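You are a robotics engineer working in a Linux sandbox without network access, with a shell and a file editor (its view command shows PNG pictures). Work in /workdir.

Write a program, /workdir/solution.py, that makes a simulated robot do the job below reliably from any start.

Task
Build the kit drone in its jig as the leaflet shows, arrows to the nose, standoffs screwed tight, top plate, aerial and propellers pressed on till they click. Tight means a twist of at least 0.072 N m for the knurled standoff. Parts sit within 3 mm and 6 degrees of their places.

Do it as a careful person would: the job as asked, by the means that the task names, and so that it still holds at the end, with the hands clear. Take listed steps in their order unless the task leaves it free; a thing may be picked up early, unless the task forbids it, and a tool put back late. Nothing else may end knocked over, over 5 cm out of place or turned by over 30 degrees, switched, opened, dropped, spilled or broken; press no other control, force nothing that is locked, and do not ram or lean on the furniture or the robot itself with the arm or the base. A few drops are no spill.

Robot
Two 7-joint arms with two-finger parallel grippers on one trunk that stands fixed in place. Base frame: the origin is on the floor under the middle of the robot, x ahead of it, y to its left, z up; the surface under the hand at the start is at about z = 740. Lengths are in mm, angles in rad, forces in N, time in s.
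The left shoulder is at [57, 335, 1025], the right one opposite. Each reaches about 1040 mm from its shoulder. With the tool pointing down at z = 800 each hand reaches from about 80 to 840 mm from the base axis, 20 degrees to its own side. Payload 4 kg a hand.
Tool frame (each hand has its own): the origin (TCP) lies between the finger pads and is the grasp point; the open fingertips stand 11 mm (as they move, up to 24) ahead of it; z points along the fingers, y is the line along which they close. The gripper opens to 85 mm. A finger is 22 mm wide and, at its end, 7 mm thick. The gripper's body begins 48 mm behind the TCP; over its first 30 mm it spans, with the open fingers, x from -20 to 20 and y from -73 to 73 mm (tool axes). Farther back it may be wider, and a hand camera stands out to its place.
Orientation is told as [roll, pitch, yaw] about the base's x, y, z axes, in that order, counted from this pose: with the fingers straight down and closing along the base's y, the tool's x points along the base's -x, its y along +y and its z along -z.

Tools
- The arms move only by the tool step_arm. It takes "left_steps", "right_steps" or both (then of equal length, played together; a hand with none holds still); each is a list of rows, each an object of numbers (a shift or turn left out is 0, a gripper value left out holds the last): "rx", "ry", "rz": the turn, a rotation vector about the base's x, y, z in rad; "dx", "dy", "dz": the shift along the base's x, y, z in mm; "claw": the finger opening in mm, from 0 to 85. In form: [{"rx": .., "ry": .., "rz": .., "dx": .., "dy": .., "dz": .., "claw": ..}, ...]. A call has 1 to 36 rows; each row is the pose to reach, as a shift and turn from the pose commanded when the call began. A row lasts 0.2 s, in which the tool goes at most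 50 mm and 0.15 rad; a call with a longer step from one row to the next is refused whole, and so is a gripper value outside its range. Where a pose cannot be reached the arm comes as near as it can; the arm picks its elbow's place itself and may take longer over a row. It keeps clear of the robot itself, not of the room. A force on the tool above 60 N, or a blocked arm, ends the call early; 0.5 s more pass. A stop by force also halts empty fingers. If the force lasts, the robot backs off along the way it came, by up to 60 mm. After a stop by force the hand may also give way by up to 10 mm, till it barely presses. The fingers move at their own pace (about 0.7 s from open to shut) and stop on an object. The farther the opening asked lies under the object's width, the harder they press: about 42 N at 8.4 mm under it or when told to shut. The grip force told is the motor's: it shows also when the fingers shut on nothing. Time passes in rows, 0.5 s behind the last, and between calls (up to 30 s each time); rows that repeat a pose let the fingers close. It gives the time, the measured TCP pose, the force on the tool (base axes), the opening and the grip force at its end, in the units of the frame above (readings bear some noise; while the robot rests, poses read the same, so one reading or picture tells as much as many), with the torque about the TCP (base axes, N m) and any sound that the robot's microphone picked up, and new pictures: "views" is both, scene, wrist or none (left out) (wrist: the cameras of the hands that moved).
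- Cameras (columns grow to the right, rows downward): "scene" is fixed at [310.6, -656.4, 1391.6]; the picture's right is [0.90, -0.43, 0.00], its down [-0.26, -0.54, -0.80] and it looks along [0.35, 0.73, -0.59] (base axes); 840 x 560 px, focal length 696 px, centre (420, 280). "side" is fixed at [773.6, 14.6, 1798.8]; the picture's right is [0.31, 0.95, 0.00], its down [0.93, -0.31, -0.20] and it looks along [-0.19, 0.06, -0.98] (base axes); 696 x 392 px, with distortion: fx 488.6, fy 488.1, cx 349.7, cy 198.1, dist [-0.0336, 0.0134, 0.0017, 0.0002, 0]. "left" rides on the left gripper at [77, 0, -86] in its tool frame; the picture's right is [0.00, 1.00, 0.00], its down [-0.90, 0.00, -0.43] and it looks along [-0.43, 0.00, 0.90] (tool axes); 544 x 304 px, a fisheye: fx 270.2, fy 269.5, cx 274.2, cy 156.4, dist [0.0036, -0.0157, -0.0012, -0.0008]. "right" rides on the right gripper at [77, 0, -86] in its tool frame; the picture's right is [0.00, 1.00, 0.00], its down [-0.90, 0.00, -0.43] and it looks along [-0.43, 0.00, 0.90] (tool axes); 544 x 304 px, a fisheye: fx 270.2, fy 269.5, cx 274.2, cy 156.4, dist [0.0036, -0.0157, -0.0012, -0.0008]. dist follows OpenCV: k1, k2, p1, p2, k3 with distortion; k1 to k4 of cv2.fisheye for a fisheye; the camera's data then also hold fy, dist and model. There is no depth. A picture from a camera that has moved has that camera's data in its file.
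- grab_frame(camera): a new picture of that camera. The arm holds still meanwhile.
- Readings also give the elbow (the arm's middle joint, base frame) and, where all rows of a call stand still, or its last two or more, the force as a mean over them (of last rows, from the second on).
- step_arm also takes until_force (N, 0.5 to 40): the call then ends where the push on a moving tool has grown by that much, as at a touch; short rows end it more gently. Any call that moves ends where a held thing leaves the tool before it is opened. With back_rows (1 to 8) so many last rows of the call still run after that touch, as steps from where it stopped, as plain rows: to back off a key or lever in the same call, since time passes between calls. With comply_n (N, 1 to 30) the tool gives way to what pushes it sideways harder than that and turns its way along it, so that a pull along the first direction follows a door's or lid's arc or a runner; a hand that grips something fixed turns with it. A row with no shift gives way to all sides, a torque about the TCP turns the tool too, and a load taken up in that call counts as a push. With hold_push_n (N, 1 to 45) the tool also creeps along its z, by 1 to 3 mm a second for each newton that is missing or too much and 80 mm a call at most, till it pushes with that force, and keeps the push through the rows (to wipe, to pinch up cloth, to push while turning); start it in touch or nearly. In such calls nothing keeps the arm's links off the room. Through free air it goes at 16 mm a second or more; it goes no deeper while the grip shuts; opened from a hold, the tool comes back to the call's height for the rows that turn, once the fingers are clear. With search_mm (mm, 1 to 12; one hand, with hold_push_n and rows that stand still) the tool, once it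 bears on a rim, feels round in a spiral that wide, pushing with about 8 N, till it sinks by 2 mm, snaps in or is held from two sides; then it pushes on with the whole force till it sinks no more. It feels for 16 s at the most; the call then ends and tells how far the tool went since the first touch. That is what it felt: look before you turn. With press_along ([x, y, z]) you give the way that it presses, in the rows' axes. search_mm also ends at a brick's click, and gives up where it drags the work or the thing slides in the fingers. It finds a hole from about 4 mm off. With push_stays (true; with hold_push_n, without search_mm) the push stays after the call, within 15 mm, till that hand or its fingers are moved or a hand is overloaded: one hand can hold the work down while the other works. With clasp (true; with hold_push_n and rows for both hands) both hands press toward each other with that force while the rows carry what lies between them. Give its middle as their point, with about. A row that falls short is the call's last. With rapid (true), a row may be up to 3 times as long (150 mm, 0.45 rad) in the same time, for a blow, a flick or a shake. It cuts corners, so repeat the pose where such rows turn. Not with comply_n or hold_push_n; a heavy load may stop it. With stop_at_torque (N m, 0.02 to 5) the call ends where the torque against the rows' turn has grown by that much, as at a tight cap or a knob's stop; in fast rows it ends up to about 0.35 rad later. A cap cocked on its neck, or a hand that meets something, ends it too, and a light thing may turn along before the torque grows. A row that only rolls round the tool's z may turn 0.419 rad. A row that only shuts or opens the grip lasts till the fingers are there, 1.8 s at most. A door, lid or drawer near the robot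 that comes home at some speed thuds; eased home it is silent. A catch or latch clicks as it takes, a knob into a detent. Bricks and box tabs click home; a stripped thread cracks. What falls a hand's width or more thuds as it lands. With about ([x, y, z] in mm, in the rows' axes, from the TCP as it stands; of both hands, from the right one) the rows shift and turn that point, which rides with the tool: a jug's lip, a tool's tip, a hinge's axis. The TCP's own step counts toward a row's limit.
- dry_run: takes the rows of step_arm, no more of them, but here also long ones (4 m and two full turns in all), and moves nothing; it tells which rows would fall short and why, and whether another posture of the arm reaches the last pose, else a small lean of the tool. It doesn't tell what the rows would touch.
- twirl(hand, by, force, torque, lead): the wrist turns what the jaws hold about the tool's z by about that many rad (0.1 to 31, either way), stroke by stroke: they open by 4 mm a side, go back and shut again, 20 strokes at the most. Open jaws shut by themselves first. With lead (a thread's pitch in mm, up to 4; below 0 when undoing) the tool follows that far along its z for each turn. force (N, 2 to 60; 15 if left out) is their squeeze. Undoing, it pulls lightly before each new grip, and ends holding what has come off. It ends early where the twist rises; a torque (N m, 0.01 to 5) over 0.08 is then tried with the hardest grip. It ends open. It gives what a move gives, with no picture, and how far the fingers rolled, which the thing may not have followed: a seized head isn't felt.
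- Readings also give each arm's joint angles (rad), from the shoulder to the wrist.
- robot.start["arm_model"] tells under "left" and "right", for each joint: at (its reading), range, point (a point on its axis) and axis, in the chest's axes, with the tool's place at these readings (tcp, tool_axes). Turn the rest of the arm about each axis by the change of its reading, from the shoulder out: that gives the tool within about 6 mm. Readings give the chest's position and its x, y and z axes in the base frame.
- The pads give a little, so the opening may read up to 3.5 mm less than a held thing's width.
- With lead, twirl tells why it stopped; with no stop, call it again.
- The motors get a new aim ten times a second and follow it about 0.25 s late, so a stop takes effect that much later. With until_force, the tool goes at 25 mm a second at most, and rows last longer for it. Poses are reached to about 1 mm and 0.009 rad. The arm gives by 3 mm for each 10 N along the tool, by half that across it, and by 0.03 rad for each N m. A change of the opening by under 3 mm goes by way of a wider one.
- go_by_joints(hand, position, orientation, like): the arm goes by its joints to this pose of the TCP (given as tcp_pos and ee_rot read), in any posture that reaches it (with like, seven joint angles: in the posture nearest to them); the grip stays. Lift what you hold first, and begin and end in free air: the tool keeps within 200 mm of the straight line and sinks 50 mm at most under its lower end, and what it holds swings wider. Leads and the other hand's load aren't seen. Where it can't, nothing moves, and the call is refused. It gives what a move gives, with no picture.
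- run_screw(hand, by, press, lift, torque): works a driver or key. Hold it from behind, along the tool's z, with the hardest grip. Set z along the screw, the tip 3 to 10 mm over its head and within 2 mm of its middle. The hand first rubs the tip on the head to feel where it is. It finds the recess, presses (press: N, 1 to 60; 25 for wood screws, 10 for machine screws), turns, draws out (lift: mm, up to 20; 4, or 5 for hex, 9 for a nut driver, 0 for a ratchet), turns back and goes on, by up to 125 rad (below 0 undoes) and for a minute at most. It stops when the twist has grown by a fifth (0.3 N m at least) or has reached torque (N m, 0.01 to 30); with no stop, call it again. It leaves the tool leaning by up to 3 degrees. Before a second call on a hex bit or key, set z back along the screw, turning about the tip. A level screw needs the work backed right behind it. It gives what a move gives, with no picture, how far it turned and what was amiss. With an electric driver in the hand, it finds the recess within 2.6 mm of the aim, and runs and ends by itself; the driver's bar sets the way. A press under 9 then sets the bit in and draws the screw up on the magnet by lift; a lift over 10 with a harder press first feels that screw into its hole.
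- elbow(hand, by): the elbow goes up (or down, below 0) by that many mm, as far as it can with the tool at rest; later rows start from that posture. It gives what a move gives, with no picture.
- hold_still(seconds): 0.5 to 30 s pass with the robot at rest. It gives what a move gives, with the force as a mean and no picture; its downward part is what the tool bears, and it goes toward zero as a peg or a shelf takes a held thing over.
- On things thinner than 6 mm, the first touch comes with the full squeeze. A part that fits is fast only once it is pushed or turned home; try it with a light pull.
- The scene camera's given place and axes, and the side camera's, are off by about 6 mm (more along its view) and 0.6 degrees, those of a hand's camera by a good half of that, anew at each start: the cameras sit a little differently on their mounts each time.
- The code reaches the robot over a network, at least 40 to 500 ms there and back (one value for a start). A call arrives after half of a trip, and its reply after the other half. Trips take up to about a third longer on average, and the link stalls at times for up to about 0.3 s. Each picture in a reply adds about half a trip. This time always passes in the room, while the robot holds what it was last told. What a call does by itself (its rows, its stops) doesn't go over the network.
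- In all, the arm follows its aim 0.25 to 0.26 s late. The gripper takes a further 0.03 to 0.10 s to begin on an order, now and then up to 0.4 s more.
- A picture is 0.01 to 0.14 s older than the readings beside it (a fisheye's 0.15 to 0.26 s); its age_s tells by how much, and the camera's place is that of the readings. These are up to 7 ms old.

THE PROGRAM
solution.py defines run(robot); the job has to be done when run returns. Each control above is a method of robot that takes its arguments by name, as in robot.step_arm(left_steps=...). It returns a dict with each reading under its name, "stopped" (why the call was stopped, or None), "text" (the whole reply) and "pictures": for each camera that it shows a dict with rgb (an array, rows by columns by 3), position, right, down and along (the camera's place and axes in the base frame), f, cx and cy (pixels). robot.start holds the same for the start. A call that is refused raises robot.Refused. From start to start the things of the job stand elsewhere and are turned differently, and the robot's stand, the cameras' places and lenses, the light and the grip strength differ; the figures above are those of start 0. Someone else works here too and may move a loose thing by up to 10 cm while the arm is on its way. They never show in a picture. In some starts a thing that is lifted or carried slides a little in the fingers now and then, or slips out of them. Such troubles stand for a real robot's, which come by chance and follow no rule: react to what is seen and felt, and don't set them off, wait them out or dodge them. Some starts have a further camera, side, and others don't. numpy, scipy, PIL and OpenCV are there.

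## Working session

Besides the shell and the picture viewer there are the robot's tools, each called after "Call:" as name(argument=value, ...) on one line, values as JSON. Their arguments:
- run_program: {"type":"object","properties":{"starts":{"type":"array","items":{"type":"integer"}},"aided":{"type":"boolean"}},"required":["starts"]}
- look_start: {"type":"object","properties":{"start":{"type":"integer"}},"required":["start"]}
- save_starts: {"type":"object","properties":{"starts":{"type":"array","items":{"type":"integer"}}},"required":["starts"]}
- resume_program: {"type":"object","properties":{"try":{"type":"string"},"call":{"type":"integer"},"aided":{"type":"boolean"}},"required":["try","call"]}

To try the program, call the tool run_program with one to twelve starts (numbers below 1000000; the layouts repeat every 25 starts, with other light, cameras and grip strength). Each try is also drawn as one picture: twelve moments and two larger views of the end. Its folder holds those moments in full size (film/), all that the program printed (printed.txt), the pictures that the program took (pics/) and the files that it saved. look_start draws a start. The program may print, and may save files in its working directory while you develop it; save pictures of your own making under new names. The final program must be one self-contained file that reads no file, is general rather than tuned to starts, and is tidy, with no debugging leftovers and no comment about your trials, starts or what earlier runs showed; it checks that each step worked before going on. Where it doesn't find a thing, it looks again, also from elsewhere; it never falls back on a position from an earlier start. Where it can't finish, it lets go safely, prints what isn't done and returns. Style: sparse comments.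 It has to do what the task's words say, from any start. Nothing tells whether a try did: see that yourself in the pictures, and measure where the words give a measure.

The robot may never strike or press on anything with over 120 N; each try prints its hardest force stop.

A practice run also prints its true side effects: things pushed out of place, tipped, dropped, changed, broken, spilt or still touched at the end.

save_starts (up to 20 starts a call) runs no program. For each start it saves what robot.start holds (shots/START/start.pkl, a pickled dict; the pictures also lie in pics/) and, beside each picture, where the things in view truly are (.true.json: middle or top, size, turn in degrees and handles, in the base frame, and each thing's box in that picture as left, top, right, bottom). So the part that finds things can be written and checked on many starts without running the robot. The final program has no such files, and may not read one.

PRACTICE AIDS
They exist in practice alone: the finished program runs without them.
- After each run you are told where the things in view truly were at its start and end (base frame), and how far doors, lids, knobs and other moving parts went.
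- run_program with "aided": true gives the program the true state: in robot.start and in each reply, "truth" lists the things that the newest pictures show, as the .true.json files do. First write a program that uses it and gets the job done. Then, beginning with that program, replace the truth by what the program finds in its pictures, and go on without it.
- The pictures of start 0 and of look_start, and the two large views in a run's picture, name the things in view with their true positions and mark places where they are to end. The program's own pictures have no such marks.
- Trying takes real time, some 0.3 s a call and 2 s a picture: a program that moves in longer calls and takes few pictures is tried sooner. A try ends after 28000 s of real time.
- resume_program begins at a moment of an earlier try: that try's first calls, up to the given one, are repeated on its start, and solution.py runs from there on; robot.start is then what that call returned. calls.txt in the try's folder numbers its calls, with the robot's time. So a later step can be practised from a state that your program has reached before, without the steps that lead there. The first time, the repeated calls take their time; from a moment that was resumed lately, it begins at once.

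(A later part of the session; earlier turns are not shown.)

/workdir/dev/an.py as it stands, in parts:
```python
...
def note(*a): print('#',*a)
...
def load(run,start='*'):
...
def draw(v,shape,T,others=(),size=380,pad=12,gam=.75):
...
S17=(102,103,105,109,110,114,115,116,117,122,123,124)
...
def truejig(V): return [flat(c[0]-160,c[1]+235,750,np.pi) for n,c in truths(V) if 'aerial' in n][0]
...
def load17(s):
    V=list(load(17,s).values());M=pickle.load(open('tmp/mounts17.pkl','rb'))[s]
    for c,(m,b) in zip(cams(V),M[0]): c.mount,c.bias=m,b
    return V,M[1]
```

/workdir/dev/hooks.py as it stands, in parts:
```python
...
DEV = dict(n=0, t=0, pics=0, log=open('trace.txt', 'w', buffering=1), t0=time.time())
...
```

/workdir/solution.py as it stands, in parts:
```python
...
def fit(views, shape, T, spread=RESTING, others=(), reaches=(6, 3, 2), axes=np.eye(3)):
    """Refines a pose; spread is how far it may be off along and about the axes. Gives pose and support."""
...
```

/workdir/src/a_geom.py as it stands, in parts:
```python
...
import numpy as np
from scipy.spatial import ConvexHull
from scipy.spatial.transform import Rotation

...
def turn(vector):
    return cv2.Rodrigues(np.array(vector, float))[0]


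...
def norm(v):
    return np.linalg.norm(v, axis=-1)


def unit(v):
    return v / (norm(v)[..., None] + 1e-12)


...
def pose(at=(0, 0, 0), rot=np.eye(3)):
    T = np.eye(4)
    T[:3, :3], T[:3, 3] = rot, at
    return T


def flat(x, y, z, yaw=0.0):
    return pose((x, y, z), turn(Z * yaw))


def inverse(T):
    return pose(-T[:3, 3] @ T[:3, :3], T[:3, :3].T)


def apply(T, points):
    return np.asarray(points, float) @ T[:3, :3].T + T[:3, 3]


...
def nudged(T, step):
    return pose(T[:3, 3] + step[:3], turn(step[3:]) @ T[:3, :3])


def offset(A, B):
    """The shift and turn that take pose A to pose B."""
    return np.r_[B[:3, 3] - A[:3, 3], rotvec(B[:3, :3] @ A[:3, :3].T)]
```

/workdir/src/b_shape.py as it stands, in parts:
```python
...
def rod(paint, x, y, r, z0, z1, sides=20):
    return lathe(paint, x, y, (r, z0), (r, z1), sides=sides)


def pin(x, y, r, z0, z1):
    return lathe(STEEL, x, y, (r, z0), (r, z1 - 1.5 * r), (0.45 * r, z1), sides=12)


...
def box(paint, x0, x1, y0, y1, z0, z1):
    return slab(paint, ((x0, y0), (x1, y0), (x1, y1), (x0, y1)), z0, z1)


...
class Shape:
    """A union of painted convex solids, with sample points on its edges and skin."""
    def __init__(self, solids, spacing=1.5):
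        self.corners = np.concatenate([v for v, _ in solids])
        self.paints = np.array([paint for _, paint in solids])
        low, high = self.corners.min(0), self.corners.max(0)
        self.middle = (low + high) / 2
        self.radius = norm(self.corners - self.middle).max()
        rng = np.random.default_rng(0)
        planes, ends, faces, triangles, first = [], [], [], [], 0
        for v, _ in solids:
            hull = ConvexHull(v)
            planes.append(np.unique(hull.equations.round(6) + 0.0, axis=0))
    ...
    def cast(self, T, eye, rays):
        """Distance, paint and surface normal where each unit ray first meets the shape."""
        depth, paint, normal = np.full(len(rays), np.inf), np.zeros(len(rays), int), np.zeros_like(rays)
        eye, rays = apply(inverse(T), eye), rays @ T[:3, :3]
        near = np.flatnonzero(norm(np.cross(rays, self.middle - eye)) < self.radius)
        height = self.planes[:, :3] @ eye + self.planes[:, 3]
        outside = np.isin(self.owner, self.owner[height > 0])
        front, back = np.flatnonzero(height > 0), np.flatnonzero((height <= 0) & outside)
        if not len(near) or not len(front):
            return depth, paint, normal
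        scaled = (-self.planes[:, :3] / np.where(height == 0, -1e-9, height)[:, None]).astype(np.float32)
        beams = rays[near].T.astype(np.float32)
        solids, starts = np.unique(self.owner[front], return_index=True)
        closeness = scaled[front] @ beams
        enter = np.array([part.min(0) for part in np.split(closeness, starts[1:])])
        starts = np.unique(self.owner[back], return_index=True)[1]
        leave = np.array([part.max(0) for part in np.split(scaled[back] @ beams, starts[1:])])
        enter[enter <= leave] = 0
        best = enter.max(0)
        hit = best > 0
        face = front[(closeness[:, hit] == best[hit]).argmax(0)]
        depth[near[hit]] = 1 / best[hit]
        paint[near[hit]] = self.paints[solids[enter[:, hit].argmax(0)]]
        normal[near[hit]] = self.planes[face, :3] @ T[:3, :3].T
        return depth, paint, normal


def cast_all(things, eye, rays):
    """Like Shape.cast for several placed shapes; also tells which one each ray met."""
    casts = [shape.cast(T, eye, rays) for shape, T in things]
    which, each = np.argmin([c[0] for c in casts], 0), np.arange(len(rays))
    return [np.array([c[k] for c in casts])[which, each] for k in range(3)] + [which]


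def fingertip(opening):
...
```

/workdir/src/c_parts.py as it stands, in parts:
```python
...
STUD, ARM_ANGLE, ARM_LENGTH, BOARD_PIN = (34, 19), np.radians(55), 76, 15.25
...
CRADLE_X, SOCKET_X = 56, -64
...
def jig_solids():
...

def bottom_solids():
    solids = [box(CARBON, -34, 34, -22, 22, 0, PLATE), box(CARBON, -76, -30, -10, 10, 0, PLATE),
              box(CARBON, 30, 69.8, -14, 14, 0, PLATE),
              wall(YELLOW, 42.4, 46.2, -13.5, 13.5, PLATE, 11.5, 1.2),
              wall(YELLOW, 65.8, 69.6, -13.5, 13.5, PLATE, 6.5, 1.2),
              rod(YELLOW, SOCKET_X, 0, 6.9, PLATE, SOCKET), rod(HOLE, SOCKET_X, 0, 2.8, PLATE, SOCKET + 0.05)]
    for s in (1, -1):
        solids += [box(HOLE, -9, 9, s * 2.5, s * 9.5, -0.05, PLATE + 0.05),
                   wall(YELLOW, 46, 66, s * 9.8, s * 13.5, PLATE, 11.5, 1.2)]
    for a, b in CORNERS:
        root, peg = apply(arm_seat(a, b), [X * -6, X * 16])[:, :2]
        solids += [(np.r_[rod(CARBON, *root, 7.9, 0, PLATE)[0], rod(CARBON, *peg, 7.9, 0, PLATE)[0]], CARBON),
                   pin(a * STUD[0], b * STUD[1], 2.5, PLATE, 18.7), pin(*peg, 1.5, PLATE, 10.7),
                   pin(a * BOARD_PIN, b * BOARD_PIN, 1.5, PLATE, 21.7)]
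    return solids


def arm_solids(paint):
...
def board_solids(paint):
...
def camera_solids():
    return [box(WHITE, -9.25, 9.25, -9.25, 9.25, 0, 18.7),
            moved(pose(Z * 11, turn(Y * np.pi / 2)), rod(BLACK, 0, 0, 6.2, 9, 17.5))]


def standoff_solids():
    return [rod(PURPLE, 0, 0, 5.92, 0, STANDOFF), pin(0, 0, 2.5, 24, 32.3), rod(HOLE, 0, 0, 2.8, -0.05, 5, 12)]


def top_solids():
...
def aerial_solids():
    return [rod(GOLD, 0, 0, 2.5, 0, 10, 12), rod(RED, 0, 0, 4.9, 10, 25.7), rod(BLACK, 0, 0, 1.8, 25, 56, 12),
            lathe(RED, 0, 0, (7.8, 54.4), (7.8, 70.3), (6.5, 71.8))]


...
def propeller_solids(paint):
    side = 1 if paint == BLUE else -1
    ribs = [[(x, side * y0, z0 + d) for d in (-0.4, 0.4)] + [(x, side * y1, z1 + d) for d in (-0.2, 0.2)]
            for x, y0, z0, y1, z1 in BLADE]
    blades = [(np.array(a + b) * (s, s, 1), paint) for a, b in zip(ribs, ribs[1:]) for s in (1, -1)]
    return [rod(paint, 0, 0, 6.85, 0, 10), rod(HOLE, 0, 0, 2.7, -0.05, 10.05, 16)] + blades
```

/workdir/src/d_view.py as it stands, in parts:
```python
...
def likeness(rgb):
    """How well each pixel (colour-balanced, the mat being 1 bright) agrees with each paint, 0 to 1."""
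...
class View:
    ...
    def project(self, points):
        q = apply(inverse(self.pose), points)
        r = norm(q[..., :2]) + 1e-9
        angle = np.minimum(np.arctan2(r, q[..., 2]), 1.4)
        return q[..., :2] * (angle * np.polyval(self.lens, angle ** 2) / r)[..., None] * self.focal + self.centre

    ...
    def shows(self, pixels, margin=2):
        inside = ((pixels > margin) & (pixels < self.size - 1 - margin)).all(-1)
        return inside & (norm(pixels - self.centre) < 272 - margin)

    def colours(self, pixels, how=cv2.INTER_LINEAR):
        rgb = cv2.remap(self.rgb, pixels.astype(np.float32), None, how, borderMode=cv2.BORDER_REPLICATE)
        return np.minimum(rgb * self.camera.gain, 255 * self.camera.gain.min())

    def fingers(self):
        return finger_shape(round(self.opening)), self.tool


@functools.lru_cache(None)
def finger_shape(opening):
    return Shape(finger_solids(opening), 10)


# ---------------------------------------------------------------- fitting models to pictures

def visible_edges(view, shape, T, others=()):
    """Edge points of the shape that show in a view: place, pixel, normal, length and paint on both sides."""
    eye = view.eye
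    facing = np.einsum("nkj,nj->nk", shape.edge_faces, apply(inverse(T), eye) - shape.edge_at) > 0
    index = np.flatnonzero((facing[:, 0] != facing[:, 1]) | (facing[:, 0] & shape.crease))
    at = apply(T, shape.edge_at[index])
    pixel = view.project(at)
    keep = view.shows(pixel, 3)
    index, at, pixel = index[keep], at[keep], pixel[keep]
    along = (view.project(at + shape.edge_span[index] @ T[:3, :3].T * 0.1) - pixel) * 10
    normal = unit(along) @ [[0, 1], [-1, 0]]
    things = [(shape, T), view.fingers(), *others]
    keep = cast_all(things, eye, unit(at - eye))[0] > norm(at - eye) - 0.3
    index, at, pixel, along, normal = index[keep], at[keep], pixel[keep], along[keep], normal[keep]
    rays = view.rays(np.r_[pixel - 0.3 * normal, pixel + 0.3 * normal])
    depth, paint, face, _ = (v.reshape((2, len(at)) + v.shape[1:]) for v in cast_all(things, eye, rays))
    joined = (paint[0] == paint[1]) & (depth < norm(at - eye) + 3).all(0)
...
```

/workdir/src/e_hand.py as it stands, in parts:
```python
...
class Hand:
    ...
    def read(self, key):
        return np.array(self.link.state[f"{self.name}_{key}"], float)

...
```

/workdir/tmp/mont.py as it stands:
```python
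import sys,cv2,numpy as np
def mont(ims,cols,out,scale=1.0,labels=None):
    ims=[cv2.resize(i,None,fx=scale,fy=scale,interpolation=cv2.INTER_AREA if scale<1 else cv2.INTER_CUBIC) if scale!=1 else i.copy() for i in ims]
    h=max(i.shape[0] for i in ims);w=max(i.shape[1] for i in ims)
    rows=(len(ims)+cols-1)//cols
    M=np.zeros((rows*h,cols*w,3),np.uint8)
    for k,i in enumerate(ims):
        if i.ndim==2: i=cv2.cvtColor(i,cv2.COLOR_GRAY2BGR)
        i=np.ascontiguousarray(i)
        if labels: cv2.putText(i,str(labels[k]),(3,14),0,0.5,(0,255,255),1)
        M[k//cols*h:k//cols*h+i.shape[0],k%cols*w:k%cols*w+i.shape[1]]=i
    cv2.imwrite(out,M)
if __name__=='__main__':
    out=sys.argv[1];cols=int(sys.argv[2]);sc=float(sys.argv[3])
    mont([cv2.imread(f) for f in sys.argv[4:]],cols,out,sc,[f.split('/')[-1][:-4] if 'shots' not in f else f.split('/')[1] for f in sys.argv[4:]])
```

View /workdir/tmp/a.png

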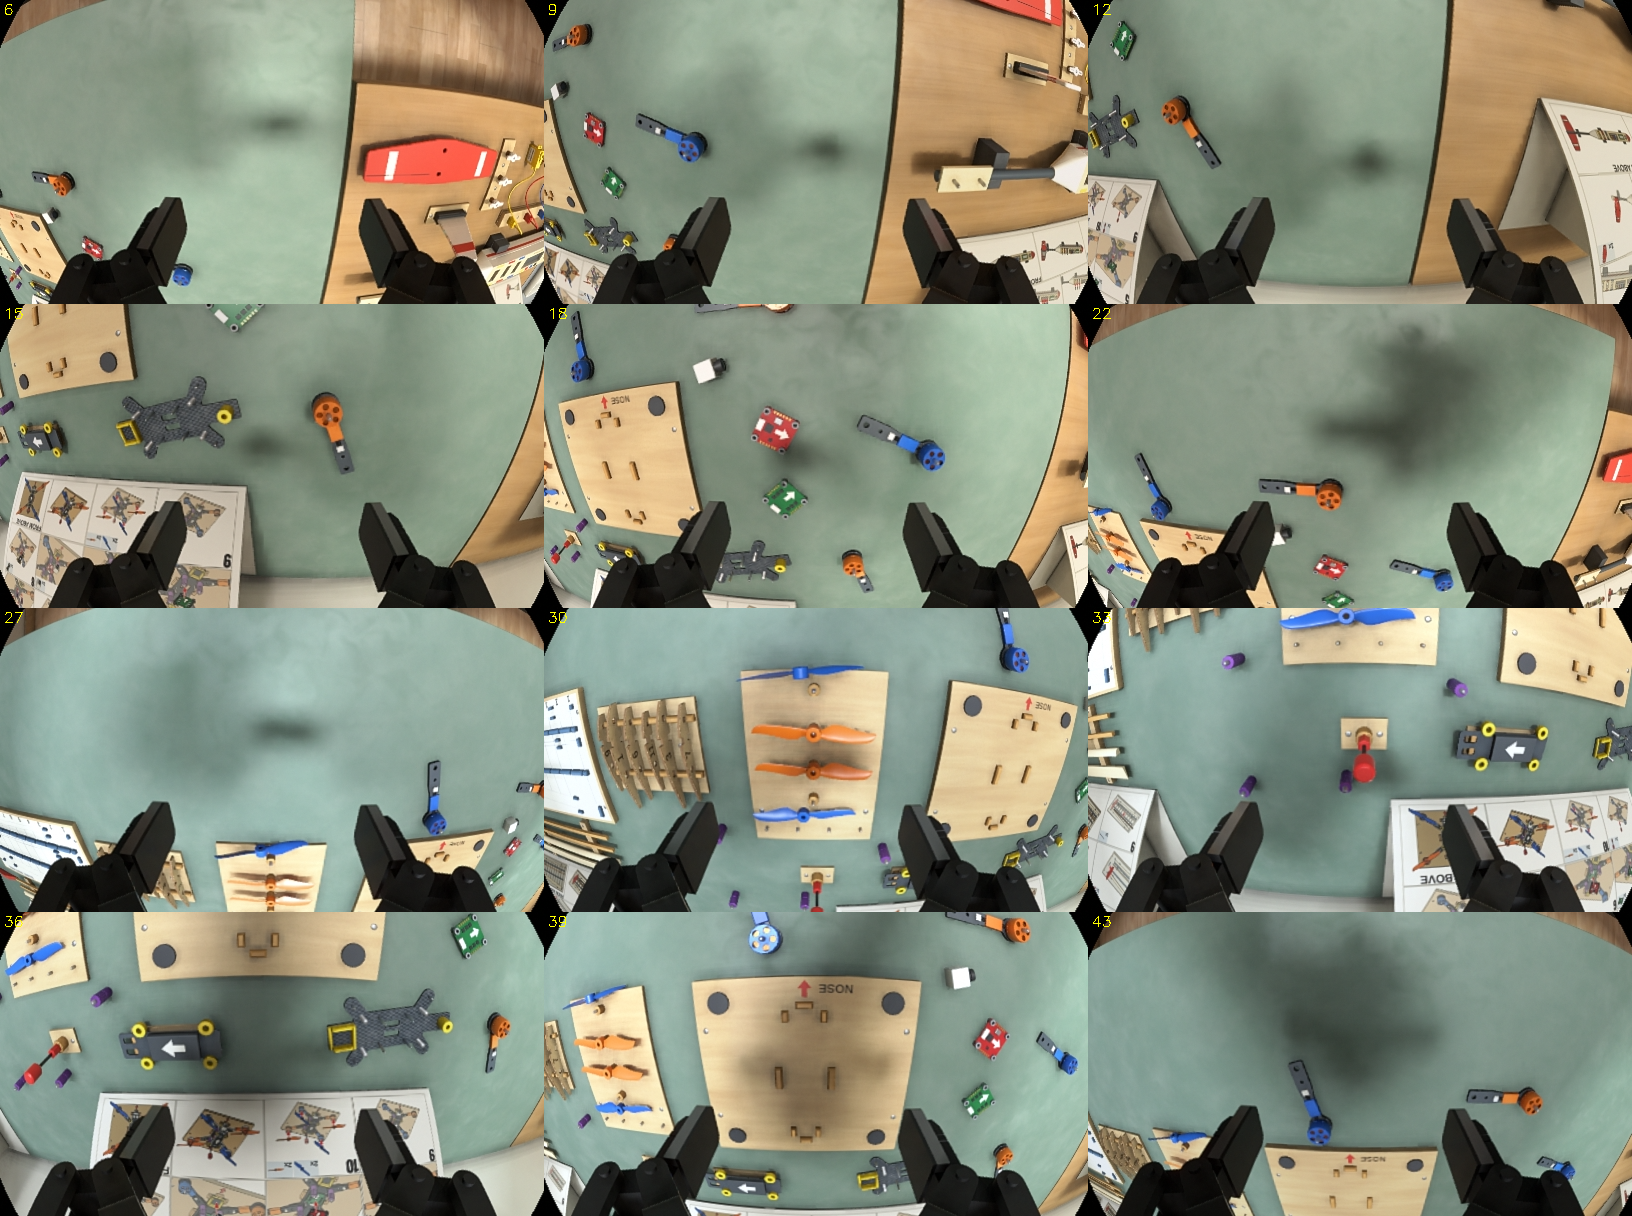

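```bash
cd /workdir && python3 - <<'E'
import re
p='src/a_geom.py';s=open(p).read()
s=s.replace("from scipy.spatial import ConvexHull\n","from scipy import ndimage\nfrom scipy.spatial import ConvexHull\n")
s=s.rstrip('\n')+'''


def swing(a, b):
    """The shortest turn from one unit vector to another, as a rotation vector."""
    return unit(np.cross(a, b) + 1e-9 * X) * np.arccos(np.clip(a @ b, -1, 1))
'''
s=s.replace("(norm(v)[..., None] + 1e-12)","(norm(v)[..., None] + 1e-20)")
open(p,'w').write(s)
p='src/b_shape.py';s=open(p).read()
s=s.replace("        self.corners = np.concatenate([v for v, _ in solids])\n","        self.solids, self.corners = solids, np.concatenate([v for v, _ in solids])\n")
s=s.replace('''        return depth, paint, normal


def cast_all''','''        return depth, paint, normal

    @functools.lru_cache(None)
    def portrait(self, *toward):
        """Points, paints and weights of the shape seen from one side; a rim round it has negative weights."""
        side, pitch = turn(swing(Z, unit(np.array(toward, float)))), (self.radius + 5) / 28
        grid = np.c_[np.mgrid[-28:29, -28:29].reshape(2, -1).T * pitch, np.full(57 * 57, -220)]
        eye, rays = self.middle + 220 * side[:, 2], unit(grid) @ side.T
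        depth, paint, _ = self.cast(pose(), eye, rays)
        gap, nearest = ndimage.distance_transform_edt(np.isinf(depth).reshape(57, 57), return_indices=True)
        gap, nearest = gap.ravel() * pitch, (nearest[0] * 57 + nearest[1]).ravel()
        points, paints, weights, rng = [], [], [], np.random.default_rng(0)
        for p in np.unique(paint[paint > HOLE]):
            share = np.sqrt((paint == p).sum()) * (2 if p >= YELLOW or p == WHITE else 1)
            rim = (paint[nearest] == p) & (gap > 1.2) & (gap < 3 + pitch)
            for mask, total in ((paint == p, share), (rim, -0.7 * share * min(rim.sum() / 15, 1))):
                index = rng.permutation(np.flatnonzero(mask))[:70]
                points.append(eye + rays[index] * depth[nearest[index], None])
                paints += [p] * len(index)
                weights += [total / max(len(index), 1)] * len(index)
        weights = np.array(weights)
        return np.concatenate(points), np.array(paints), weights / weights.clip(0).sum()


def cast_all''')
open(p,'w').write(s)
p='src/c_parts.py';s=open(p).read()
s=s.replace('''def bottom_solids():''','''def tray_solids():
    solids = [box(WOOD, -96.7, 96.7, -67.5, 67.5, -6, 0)]
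    for x, y in zip((-78.7, -40.7, -2.7, 35.3), (-54, -18, 18, 54)):
        solids += [rod(WOOD, x, 0, 5.5, 0, 10), pin(x, 0, 2, 10, 17), pin(79.3, y, 1.5, 0, 8)]
    return solids


def bottom_solids():''')
open(p,'w').write(s)
E
cat > tmp/tray.py <<'E'
exec(open('/workdir/dev/an.py').read())
sh=Shape(tray_solids(),2);ims=[]
for s in (122,103,109,110):
    V,J=load17(s);T=flat(J[0,3]-5.3,J[1,3]-240,746)
    W=[v for v in V if v.p['tag'][0]=='part' and 'prop' in v.p['tag'][1]]
    F,sup=fit(W,sh,T,(5,5,3,1e-3,1e-3,.1));print(s,J[:3,3],offset(T,F)*DEG,sup)
    if s in(122,110): ims+=[draw(v,sh,F,size=760,pad=0) for v in (W[0],W[-1])]
mont(ims,2,'tmp/a.png')
E
python3 tmp/tray.py
```

```text
122 [610.53  70.11 749.67] [ 0.3   0.09 -0.79 -0.05  0.07  0.04] 0.7162617855861322
103 [ 610.95 -129.18  750.09] [ 0.14  0.11 -0.23 -0.01 -0.02  0.06] 0.7144011068820195
109 [561.32  19.98 750.12] [ 0.17  0.13  0.34 -0.03 -0.09  0.01] 0.6958023629359299
110 [ 611.12 -130.13  750.24] [ 0.57  0.18  0.16 -0.04 -0.06  0.08] 0.7291754952275733
```

View /workdir/tmp/a.png

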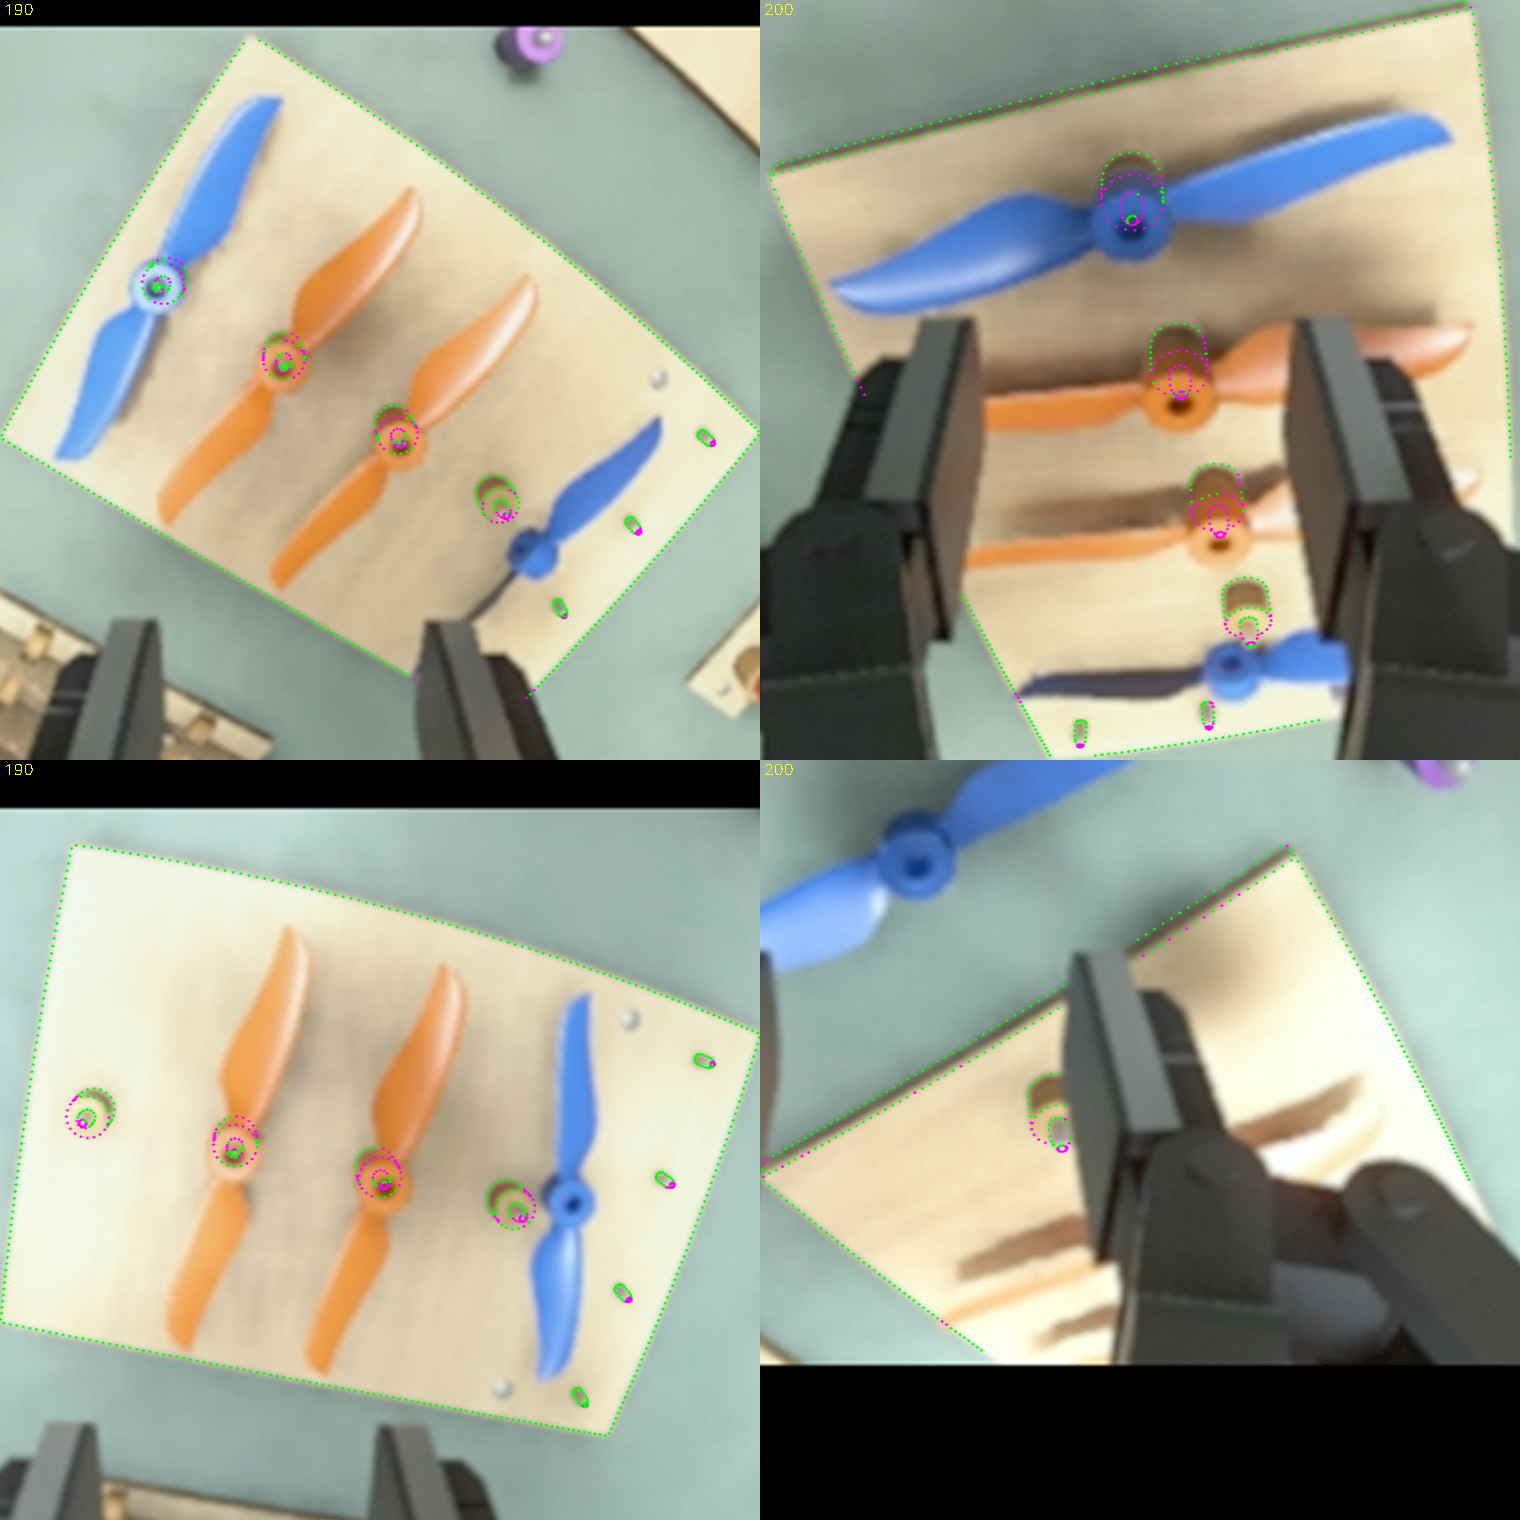

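```bash
cd /workdir && python3 - <<'E'
p='src/c_parts.py';s=open(p).read()
s=s.replace("pin(x, 0, 2, 10, 17), pin(79.3, y, 1.5, 0, 8)","pin(x, 0, 2, 10, 15), pin(79.3, y, 1.5, 0, 6.5)").replace("(-78.7, -40.7, -2.7, 35.3)","(-79, -41, -3, 35)").replace("pin(79.3,","pin(79,")
s=s.rstrip('\n')+'''


def around(x, z, width, bite, count=8):
    """Pinch sites all round an upright cylinder: middle, closing axis, width, and how far the tips go past."""
    return [((x, 0, z), turn(Z * a) @ Y, width, bite) for a in np.arange(count) * np.pi / count]


class Kind:
    """A sort of part: its model, telltale paint, the sides it can lie on, and where it can be pinched."""

    def __init__(self, name, solids, key, lying, grips, fetches=(), spin=2 * np.pi):
        self.name, self.shape, self.key, self.spin = name, Shape(solids), key, spin
        self.rests = [turn(swing(unit(np.array(down, float)), -Z)) for down in (-Z, *lying)]
        self.grips, self.fetches = grips, [*grips, *fetches]


BOTTOM = Kind("bottom plate", bottom_solids(), YELLOW, [Z], around(SOCKET_X, 12, 14, 5),
              [((CRADLE_X, 0, 7.5), Y, 27.5, 4), ((0, 0, 2), Y, 44, 1.2)])
TOP = Kind("top plate", top_solids(), YELLOW, [Z], [((0, 0, 6.5), X, 52, 2.7), ((0, 0, 6.5), Y, 28, 2.7)],
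           [((0, 0, 2), Y, 30, 5)])
ARMS = {paint: Kind(f"{name} arm", arm_solids(paint), paint, [Y, -Y, (-0.3, 0.6, 0.8), (-0.3, -0.6, 0.8)],
                    [((49, 0, 4), Y, 12, 2.8)], [*around(ARM_LENGTH, 15, 25.2, 7), ((49, 0, 3.3), Z, 6.7, 5)])
        for paint, name in ((BLUE, "blue"), (ORANGE, "orange"))}
PROPELLERS = {paint: Kind(f"{name} propeller", propeller_solids(paint), paint, [Z, Y, (0, 1, 1), (0, 1, -1)],
                          [((0, 0, 6), Y, 13.7, 4.5)], spin=np.pi)
              for paint, name in ((BLUE, "blue"), (ORANGE, "orange"))}
BOARDS = {paint: Kind(name, board_solids(paint), paint, [Z], [((0, 0, 4), X, 37.6, 2.5)], [((0, 0, 4), Y, 37.6, 2.5)])
          for paint, name in ((GREEN, "motor board"), (RED, "flight controller"))}
AERIAL = Kind("aerial", aerial_solids(), RED, [(1, 0, -0.07)], around(0, 63, 15.6, 7), around(0, 18, 9.8, 4), spin=0)
POST = Kind("standoff", standoff_solids(), PURPLE, [X], around(0, 18, 12, 6), spin=0)
CAMERA = Kind("camera", camera_solids(), WHITE, [Y, -Y, Z, -X], [((0, 0, 14.5), Y, 19, 4.5)],
              [((0, 0, 9.4), Y, 19, 6), ((0, 0, 9.4), Z, 19, 6), ((4, 0, 12), X, 26.8, 6)])
KIT = {BOTTOM: 1, TOP: 1, **dict.fromkeys([*ARMS.values(), *PROPELLERS.values()], 2),
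       AERIAL: 1, **dict.fromkeys(BOARDS.values(), 1), POST: 4, CAMERA: 1}
JIG, TRAY = Shape(jig_solids(), 3), Shape(tray_solids(), 2)
'''
open(p,'w').write(s)
p='src/d_view.py';s=open(p).read()
s=s.replace('''        return finger_shape(round(self.opening)), self.tool
''','''        return finger_shape(round(self.opening)), self.tool

    def cover(self, things, paints, margin):
        """A mask of the pixels on the solids that bear one of the paints."""
        mask = np.zeros(self.rgb.shape[:2], np.uint8)
        for shape, T in things:
            for corners, paint in shape.solids:
                if paint in paints:
                    outline = cv2.convexHull(self.project(apply(T, corners)).round().astype(np.int32))
                    cv2.fillConvexPoly(mask, outline, 1)
        return cv2.dilate(mask, None, iterations=margin) > 0

    @functools.cached_property
    def clear(self):
        pixels = np.indices(self.size).T
        return self.shows(pixels, 1) & ~self.cover([self.fingers()], [HAND], 7)

    @functools.cached_property
    def like(self):
        return (likeness(self.colours(np.indices(self.size).T)) * self.clear * 255).astype(np.uint8)

    def cells(self, points):
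        """Row and column of the pixels that show the points."""
        pixels = self.project(points).round().astype(int).clip(0, self.size - 1)
        return pixels[..., 1], pixels[..., 0]
''')
open(p,'w').write(s)
E
cat > src/f_find.py <<'E'


# ---------------------------------------------------------------- finding things

TABLE, CELL = 740, 5
GRID = np.moveaxis(np.mgrid[220:980:CELL, -640:640:CELL, 0:1][..., 0], 0, -1).astype(float)
LEVELS = np.array([0, 7, 14, 22, 30, 40, 55, 70, 90, 115, 145, 180, 220, 270])


def disc(radius):
    return cv2.getStructuringElement(cv2.MORPH_ELLIPSE, (int(radius / CELL) * 2 + 1,) * 2)


def share_seen(views, paint, height):
    """For each cell of the table, how much it looks like the paint, trusting steep views most."""
    total, weights = 0, 1e-3
    for view in views:
        cells = view.cells(GRID + Z * height)
        weight = view.clear[cells] * unit(GRID + Z * height - view.eye)[..., 2] ** 8
        total, weights = total + weight * view.like[paint][cells] / 255, weights + weight
    return total / weights


def find_board(views, shape):
    """The pose of a wooden board on the mat, or None."""
    low, high = shape.corners.min(0), shape.corners.max(0)
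    bare = (1 - share_seen(views, MAT, TABLE - low[2])).astype(np.float32)
    around_it, guesses = np.moveaxis(np.mgrid[-34:35, -34:35], 0, -1) * CELL, []
    for yaw in np.arange(36) * np.pi / 36:
        outside = (abs(around_it @ turn(Z * yaw)[:2, :2]) - high[:2]).max(-1)
        inner, rim = outside < 0, (outside > 0) & (outside < 18)
        edge = inner & (outside > -18)
        score = cv2.filter2D(bare, -1, (inner / inner.sum() + edge / edge.sum()) / 2 - rim / rim.sum())
        guesses.append((score.max(), GRID.reshape(-1, 3)[score.argmax()], yaw))
    score, at, yaw = max(guesses, key=lambda guess: guess[0])
    note("board", score, at, yaw)  # DEV
    if score < 0.6:
        return None
    near = sorted(views, key=lambda view: norm(view.project(at + Z * TABLE) - view.centre))[:3]
    fits = [[fit([view], shape, flat(*at[:2], TABLE - low[2], yaw + a), (9, 9, 9, 0.02, 0.02, 0.1), reaches=(14, 8, 4, 2))
             for view in near] for a in (0, np.pi)]
    note("fits", [[round(s, 2) for _, s in f] for f in fits])  # DEV
    return max(fits, key=lambda each: sum(support for _, support in each))[0][0]


class Table:
    """What stands on the mat: each cell's greatest possible height, given where the mat was seen."""

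    def __init__(self, views, height, boards):
        self.height, self.level = height, np.full(GRID.shape[:2], len(LEVELS) - 1)
        for shape, T in boards:
            self.forget(shape, T)
        self.boards = self.level == 0
        for view in views:
            self.carve(view)
        self.clutter = cv2.morphologyEx((self.level > 0).astype(np.uint8), cv2.MORPH_OPEN, disc(38)) > 0

    def cells(self, points):
        index = ((points - GRID[0, 0])[..., :2] / CELL).round().astype(int).clip(0, np.array(self.level.shape) - 1)
        return index[..., 0], index[..., 1]

    def carve(self, view):
        mat = cv2.erode(cv2.blur(view.like[MAT], (3, 3)), None) > 170
        for k, z in enumerate(LEVELS):
            standing = np.nonzero(self.level > k)
            points = GRID[standing] + Z * (self.height + z)
            free = mat[view.cells(points)] & (unit(view.eye - points)[:, 2] > 0.5)
            self.level[standing[0][free], standing[1][free]] = k

    def forget(self, shape, T):
        """Takes a thing whose shape is known out of the map."""
        mask = np.zeros(self.level.shape, np.uint8)
        mask[self.cells(apply(T, shape.cloud))] = 1
        self.level[cv2.dilate(mask, disc(10)) > 0] = 0

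    def cloud(self):
        solid = np.arange(1, len(LEVELS)) <= ndimage.grey_opening(self.level, (2, 2))[..., None]
        i, j, k = np.nonzero(solid & ~ndimage.binary_erosion(solid, border_value=1))
        return GRID[i, j] + np.outer(self.height + LEVELS[k + 1], Z)


class Search:
    """Looks for one kind of part in some views, passing over the things that are known already."""

    def __init__(self, kind, views, known, table):
        self.kind, self.views, self.table = kind, views, table
        self.key = {view: view.like[kind.key].copy() for view in views}
        self.explain(known)

    def explain(self, things):
        paints = range(HAND) if self.kind.key == WHITE else [self.kind.key]
        for view in self.views:
            self.key[view][view.cover(things, [p for p in paints if p != WOOD], 3)] = 0

    def agreement(self, views, poses):
        """For poses that are turned much alike: how well the views' colours agree with the part's."""
        total, seen, shape = 0, 0.1, self.kind.shape
        for view in views:
            toward = unit(apply(inverse(poses[0]), view.eye) - shape.middle)
            points, paints, weights = shape.portrait(*np.round(toward * 5).astype(int))
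            cells = view.cells(points @ poses[:, :3, :3].transpose(0, 2, 1) + poses[:, None, :3, 3])
            like = np.where(paints == self.kind.key, self.key[view][cells], view.like[(paints, *cells)])
            total, seen = total + like @ weights / 255, seen + view.clear[cells] @ weights.clip(0)
        return total / np.maximum(seen, 0.9)

    def seeds(self):
        """Patches of the telltale paint, the best seen first: view, pixel and ray."""
        seeds = []
        for view in self.views:
            count, labels, stats, middles = cv2.connectedComponentsWithStats(
                cv2.morphologyEx((self.key[view] > 130).astype(np.uint8), cv2.MORPH_OPEN, np.ones((2, 2))))
            rays = view.rays(middles)
            for k in np.flatnonzero((stats[:, 4] > 14) & (rays[:, 2] < -0.6) & (np.arange(count) > 0)):
                distance = (self.table.height + 10 - view.eye[2]) / rays[k, 2]
                area = stats[k, 4] * (distance / view.focal[0]) ** 2
                if 25 < area < 2500 and not self.table.clutter[self.table.cells(view.eye + rays[k] * distance)]:
                    pixels = np.argwhere(labels == k)
                    pixel = pixels[norm(pixels - middles[k, ::-1]).argmin()]
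                    seeds.append((np.sqrt(min(area, 600)) / distance ** 2, view, tuple(pixel), rays[k]))
        return [seed[1:] for seed in sorted(seeds, key=lambda seed: -seed[0])]

    def guesses(self, view, ray):
        """The best ways to lay the part under a seed, from that one view."""
        kind, found = self.kind, []
        for rest in kind.rests:
            span = kind.spin if abs(rest[2, 2]) > 0.99 else 2 * np.pi
            floor, ring = self.table.height + 5 - (kind.shape.corners @ rest[2]).min(), []
            for yaw in np.arange(0, span + 1e-3, np.pi / (18 if kind.shape.radius > 30 else 8)):
                R = turn(Z * yaw) @ rest
                points, paints, weights = kind.shape.portrait(*np.round(-ray @ R * 5).astype(int))
                marks = points[(paints == kind.key) & (weights > 0)]
                if len(marks):
                    marks = np.r_[[marks.mean(0)], marks[:20]] @ R.T
                    places = view.eye + np.outer((floor + marks[:, 2] - view.eye[2]) / ray[2], ray) - marks
                    poses = np.array([pose(place, R) for place in places])
                    scores = self.agreement([view], poses)
                    ring.append((scores.max(), yaw, poses[scores.argmax()]))
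            kept = []
            for score, yaw, T in sorted(ring, key=lambda entry: -entry[0]):
                if len(kept) < 4 and all(0.9 < abs(yaw - other) < span - 0.9 for other in kept):
                    kept.append(yaw)
                    found.append((score + 0.05 * (rest is kind.rests[0]), T))
        return [T for _, T in sorted(found, key=lambda entry: -entry[0])[:8]]

    def polish(self, T, views, ray):
        """Improves a guess by trying random changes, mostly along the ray, in all the views."""
        rng, shape = np.random.default_rng(0), self.kind.shape
        middle, score = pose(shape.middle), 0
        for spread, deep in ((0.01, 14), (2.5, 3), (1.5, 4), (1, 2), (0.5, 1)):
            steps = rng.normal(size=(40, 6)) * spread * [1, 1, 0, 0, 0, 1.5 * bool(self.kind.spin or T[2, 2] < 0.9)]
            steps[:, :3] += np.outer(rng.normal(size=40) * deep, ray)
            steps[:, 5] /= shape.radius
            poses = np.array([T] + [nudged(T @ middle, step) @ inverse(middle) for step in steps])
            sunk = poses[:, 2, 3] + (shape.corners @ T[2, :3]).min() < self.table.height - 3
            scores = self.agreement(views, poses) - sunk
            score, T = scores.max(), poses[scores.argmax()]
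        return score, T

    def showing(self, point):
        views = [view for view in self.views if view.clear[view.cells(point)]]
        return sorted(views, key=lambda view: norm(view.eye - point))

    def run(self):
        """Everything that looks like the part, best first; each a list of (score, pose), best first."""
        finds, tried = [], []
        for view, pixel, ray in self.seeds():
            if any(norm(np.cross(apply(T, self.kind.shape.cloud) - view.eye, ray)).min() < 6
                   for (score, T), *_ in finds if score > 0.5) or len(finds) > 24:
                continue
            point = view.eye + ray * (self.table.height + 10 - view.eye[2]) / ray[2]
            if sum(norm(point - other) < 15 for other in tried) > 1:
                continue
            tried.append(point)
            views = [view] + [other for other in self.showing(point) if other is not view][:2]
            options = [self.polish(T, views, ray) for T in self.guesses(view, ray)]
            finds.append(sorted(options, key=lambda option: -option[0]))
        return sorted(finds, key=lambda options: -options[0][0])
E
cat > tmp/f1.py <<'E'
t0=__import__('time').time()
exec(open('/workdir/dev/an.py').read())
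print('load',time.time()-t0)
ims=[]
for s in S17:
    V=list(load(17,s).values());S=[v for v in V if v.p['tag']=='survey'];t0=time.time()
    J=find_board(S,JIG);print(s,offset(truejig(V),J)*DEG,time.time()-t0)
    V,J=load17(s);S=[v for v in V if v.p['tag'] in('survey','cal')];t0=time.time()
    Tr=find_board(S,TRAY);print(offset(flat(J[0,3]-5,J[1,3]-240,746),Tr)*DEG)
    tb=Table(S,740,[(JIG,J),(TRAY,Tr)]);print(len(tb.cloud()),time.time()-t0)
    im=cv2.applyColorMap((tb.level*19).astype(np.uint8),cv2.COLORMAP_TURBO);im[tb.clutter&~(cv2.erode(tb.clutter.astype(np.uint8),None)>0)]=255
    ims.append(cv2.resize(im,None,fx=2,fy=2,interpolation=0))
mont(ims,3,'tmp/a.png',1,S17)
E
python3 tmp/f1.py
```

```text
load 0.5051364898681641
# board 0.80858046 [560.  20.   0.] 0.0
# fits [[np.float64(0.78), np.float64(0.74), np.float64(0.69)], [np.float64(0.87), np.float64(0.78), np.float64(0.76)]]
102 [ 1.96  0.92  2.36 -0.07 -0.1   0.01] 0.9117569923400879
# board 0.88908774 [ 555. -220.    0.] 0.0
# fits [[np.float64(0.77), np.float64(0.65), np.float64(0.72)], [np.float64(0.71), np.float64(0.65), np.float64(0.63)]]
[ 0.29 -0.77 -0.97 -0.03 -0.1   0.07]
14166 1.8275539875030518
# board 0.7751471 [ 610. -135.    0.] 0.0
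# fits [[np.float64(0.69), np.float64(0.76), np.float64(0.78)], [np.float64(0.78), np.float64(0.8), np.float64(0.81)]]
103 [-4.04 -4.38  0.9   0.19 -0.01 -0.61] 0.7457962036132812
# board 0.91816777 [ 605. -370.    0.] 0.0
# fits [[np.float64(0.75), np.float64(0.75), np.float64(0.67)], [np.float64(0.66), np.float64(0.66), np.float64(0.59)]]
[ 0.36 -0.13 -0.15 -0.03  0.15  0.01]
11660 1.8420727252960205
# board 0.7350453 [560. -30.   0.] 0.0
# fits [[np.float64(0.76), np.float64(0.71), np.float64(0.7)], [np.float64(0.84), np.float64(0.76), np.float64(0.75)]]
105 [-2.09 -1.15  1.44 -0.1   0.5  -0.03] 0.7435421943664551
# board 0.8820724 [ 555. -270.    0.] 0.0
# fits [[np.float64(0.78), np.float64(0.73), np.float64(0.74)], [np.float64(0.69), np.float64(0.64), np.float64(0.64)]]
[ 0.16  0.48 -0.84  0.07 -0.11  0.01]
13032 1.7465150356292725
# board 0.88600993 [560.  20.   0.] 0.0
# fits [[np.float64(0.77), np.float64(0.71), np.float64(0.71)], [np.float64(0.83), np.float64(0.74), np.float64(0.78)]]
109 [-2.2  -3.22  3.39 -0.17  0.04 -0.15] 0.8039555549621582
# board 0.95529455 [ 555. -220.    0.] 0.0
# fits [[np.float64(0.72), np.float64(0.57), np.float64(0.67)], [np.float64(0.64), np.float64(0.56), np.float64(0.61)]]
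[-0.31 -0.86 -0.18 -0.19 -0.28  0.04]
13989 1.7032427787780762
# board 0.790435 [ 605. -130.    0.] 0.0
# fits [[np.float64(0.69), np.float64(0.74), np.float64(0.74)], [np.float64(0.76), np.float64(0.76), np.float64(0.76)]]
110 [-1.54 -1.7   0.64 -0.06  0.39 -0.2 ] 0.700366735458374
# board 0.9480161 [ 605. -370.    0.] 0.0
# fits [[np.float64(0.72), np.float64(0.76), np.float64(0.64)], [np.float64(0.68), np.float64(0.66), np.float64(0.56)]]
[ 0.71 -0.07  0.3   0.41  0.12  0.09]
11681 1.6641790866851807
# board 0.77278924 [560.  25.   0.] 0.0
# fits [[np.float64(0.76), np.float64(0.71), np.float64(0.71)], [np.float64(0.84), np.float64(0.76), np.float64(0.79)]]
114 [-3.15  2.98 -0.6   0.08  0.05  0.01] 0.7462508678436279
# board 0.9259815 [ 555. -220.    0.] 0.0
# fits [[np.float64(0.62), np.float64(0.75), np.float64(0.67)], [np.float64(0.59), np.float64(0.7), np.float64(0.64)]]
[-5.6   8.79  4.19  0.7  -0.07  0.51]
14334 1.6334607601165771
# board 0.87434494 [ 560. -130.    0.] 0.0
# fits [[np.float64(0.76), np.float64(0.73), np.float64(0.78)], [np.float64(0.84), np.float64(0.77), np.float64(0.8)]]
115 [ 1.33  2.48  1.17  0.34  0.37 -0.07] 0.7113687992095947
# board 0.9247521 [ 555. -370.    0.] 0.0
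# fits [[np.float64(0.81), np.float64(0.65), np.float64(0.74)], [np.float64(0.73), np.float64(0.6), np.float64(0.69)]]
[-0.07 -0.24 -0.16  0.43  0.23  0.03]
10720 1.6910088062286377
# board 0.8459227 [605. -80.   0.] 0.0
# fits [[np.float64(0.68), np.float64(0.75), np.float64(0.71)], [np.float64(0.77), np.float64(0.79), np.float64(0.79)]]
116 [-2.5   0.36 -2.82 -0.05  0.24  0.03] 0.7522327899932861
# board 0.83945334 [ 605. -320.    0.] 0.0
# fits [[np.float64(0.79), np.float64(0.67), np.float64(0.67)], [np.float64(0.7), np.float64(0.62), np.float64(0.58)]]
[ 0.46 -0.03 -0.47 -0.    0.26  0.07]
12430 1.5912730693817139
# board 0.76611274 [ 610. -130.    0.] 0.0
# fits [[np.float64(0.72), np.float64(0.75), np.float64(0.83)], [np.float64(0.79), np.float64(0.78), np.float64(0.84)]]
117 [-0.67  0.62  3.75  0.11  0.04 -0.06] 0.6411788463592529
# board 0.94356596 [ 605. -370.    0.] 0.0
# fits [[np.float64(0.75), np.float64(0.55), np.float64(0.57)], [np.float64(0.71), np.float64(0.55), np.float64(0.54)]]
[ 0.6  -0.17 -0.06 -0.12  0.24 -0.02]
11487 1.6446077823638916
# board 0.84495014 [605.  70.   0.] 0.0
# fits [[np.float64(0.68), np.float64(0.7), np.float64(0.69)], [np.float64(0.74), np.float64(0.72), np.float64(0.75)]]
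122 [-3.12 -2.41  3.57 -0.19  0.45  0.01] 0.7140676975250244
# board 0.92270887 [ 605. -170.    0.] 0.0
# fits [[np.float64(0.77), np.float64(0.72), np.float64(0.57)], [np.float64(0.7), np.float64(0.67), np.float64(0.52)]]
[ 0.68 -0.11 -1.13  0.02  0.12  0.11]
14031 1.4604344367980957
# board 0.7605152 [560.  75.   0.] 0.0
# fits [[np.float64(0.77), np.float64(0.7), np.float64(0.79)], [np.float64(0.86), np.float64(0.76), np.float64(0.81)]]
123 [-0.85  3.19 -2.37 -0.12  0.07 -0.19] 0.6617233753204346
# board 0.87457186 [ 555. -170.    0.] 0.0
# fits [[np.float64(0.79), np.float64(0.62), np.float64(0.66)], [np.float64(0.7), np.float64(0.6), np.float64(0.63)]]
[ 0.09  0.25 -0.28 -0.17  0.33 -0.08]
13476 1.4894464015960693
# board 0.8092651 [605.  70.   0.] 0.0
# fits [[np.float64(0.67), np.float64(0.73), np.float64(0.69)], [np.float64(0.76), np.float64(0.78), np.float64(0.76)]]
124 [-0.54 -0.19  1.39  0.    0.25 -0.13] 0.6922433376312256
# board 0.9209946 [ 605. -170.    0.] 0.0
# fits [[np.float64(0.77), np.float64(0.75), np.float64(0.66)], [np.float64(0.7), np.float64(0.7), np.float64(0.61)]]
[ 0.75 -0.25 -0.53 -0.4   0.09  0.02]
13714 1.459017276763916
```

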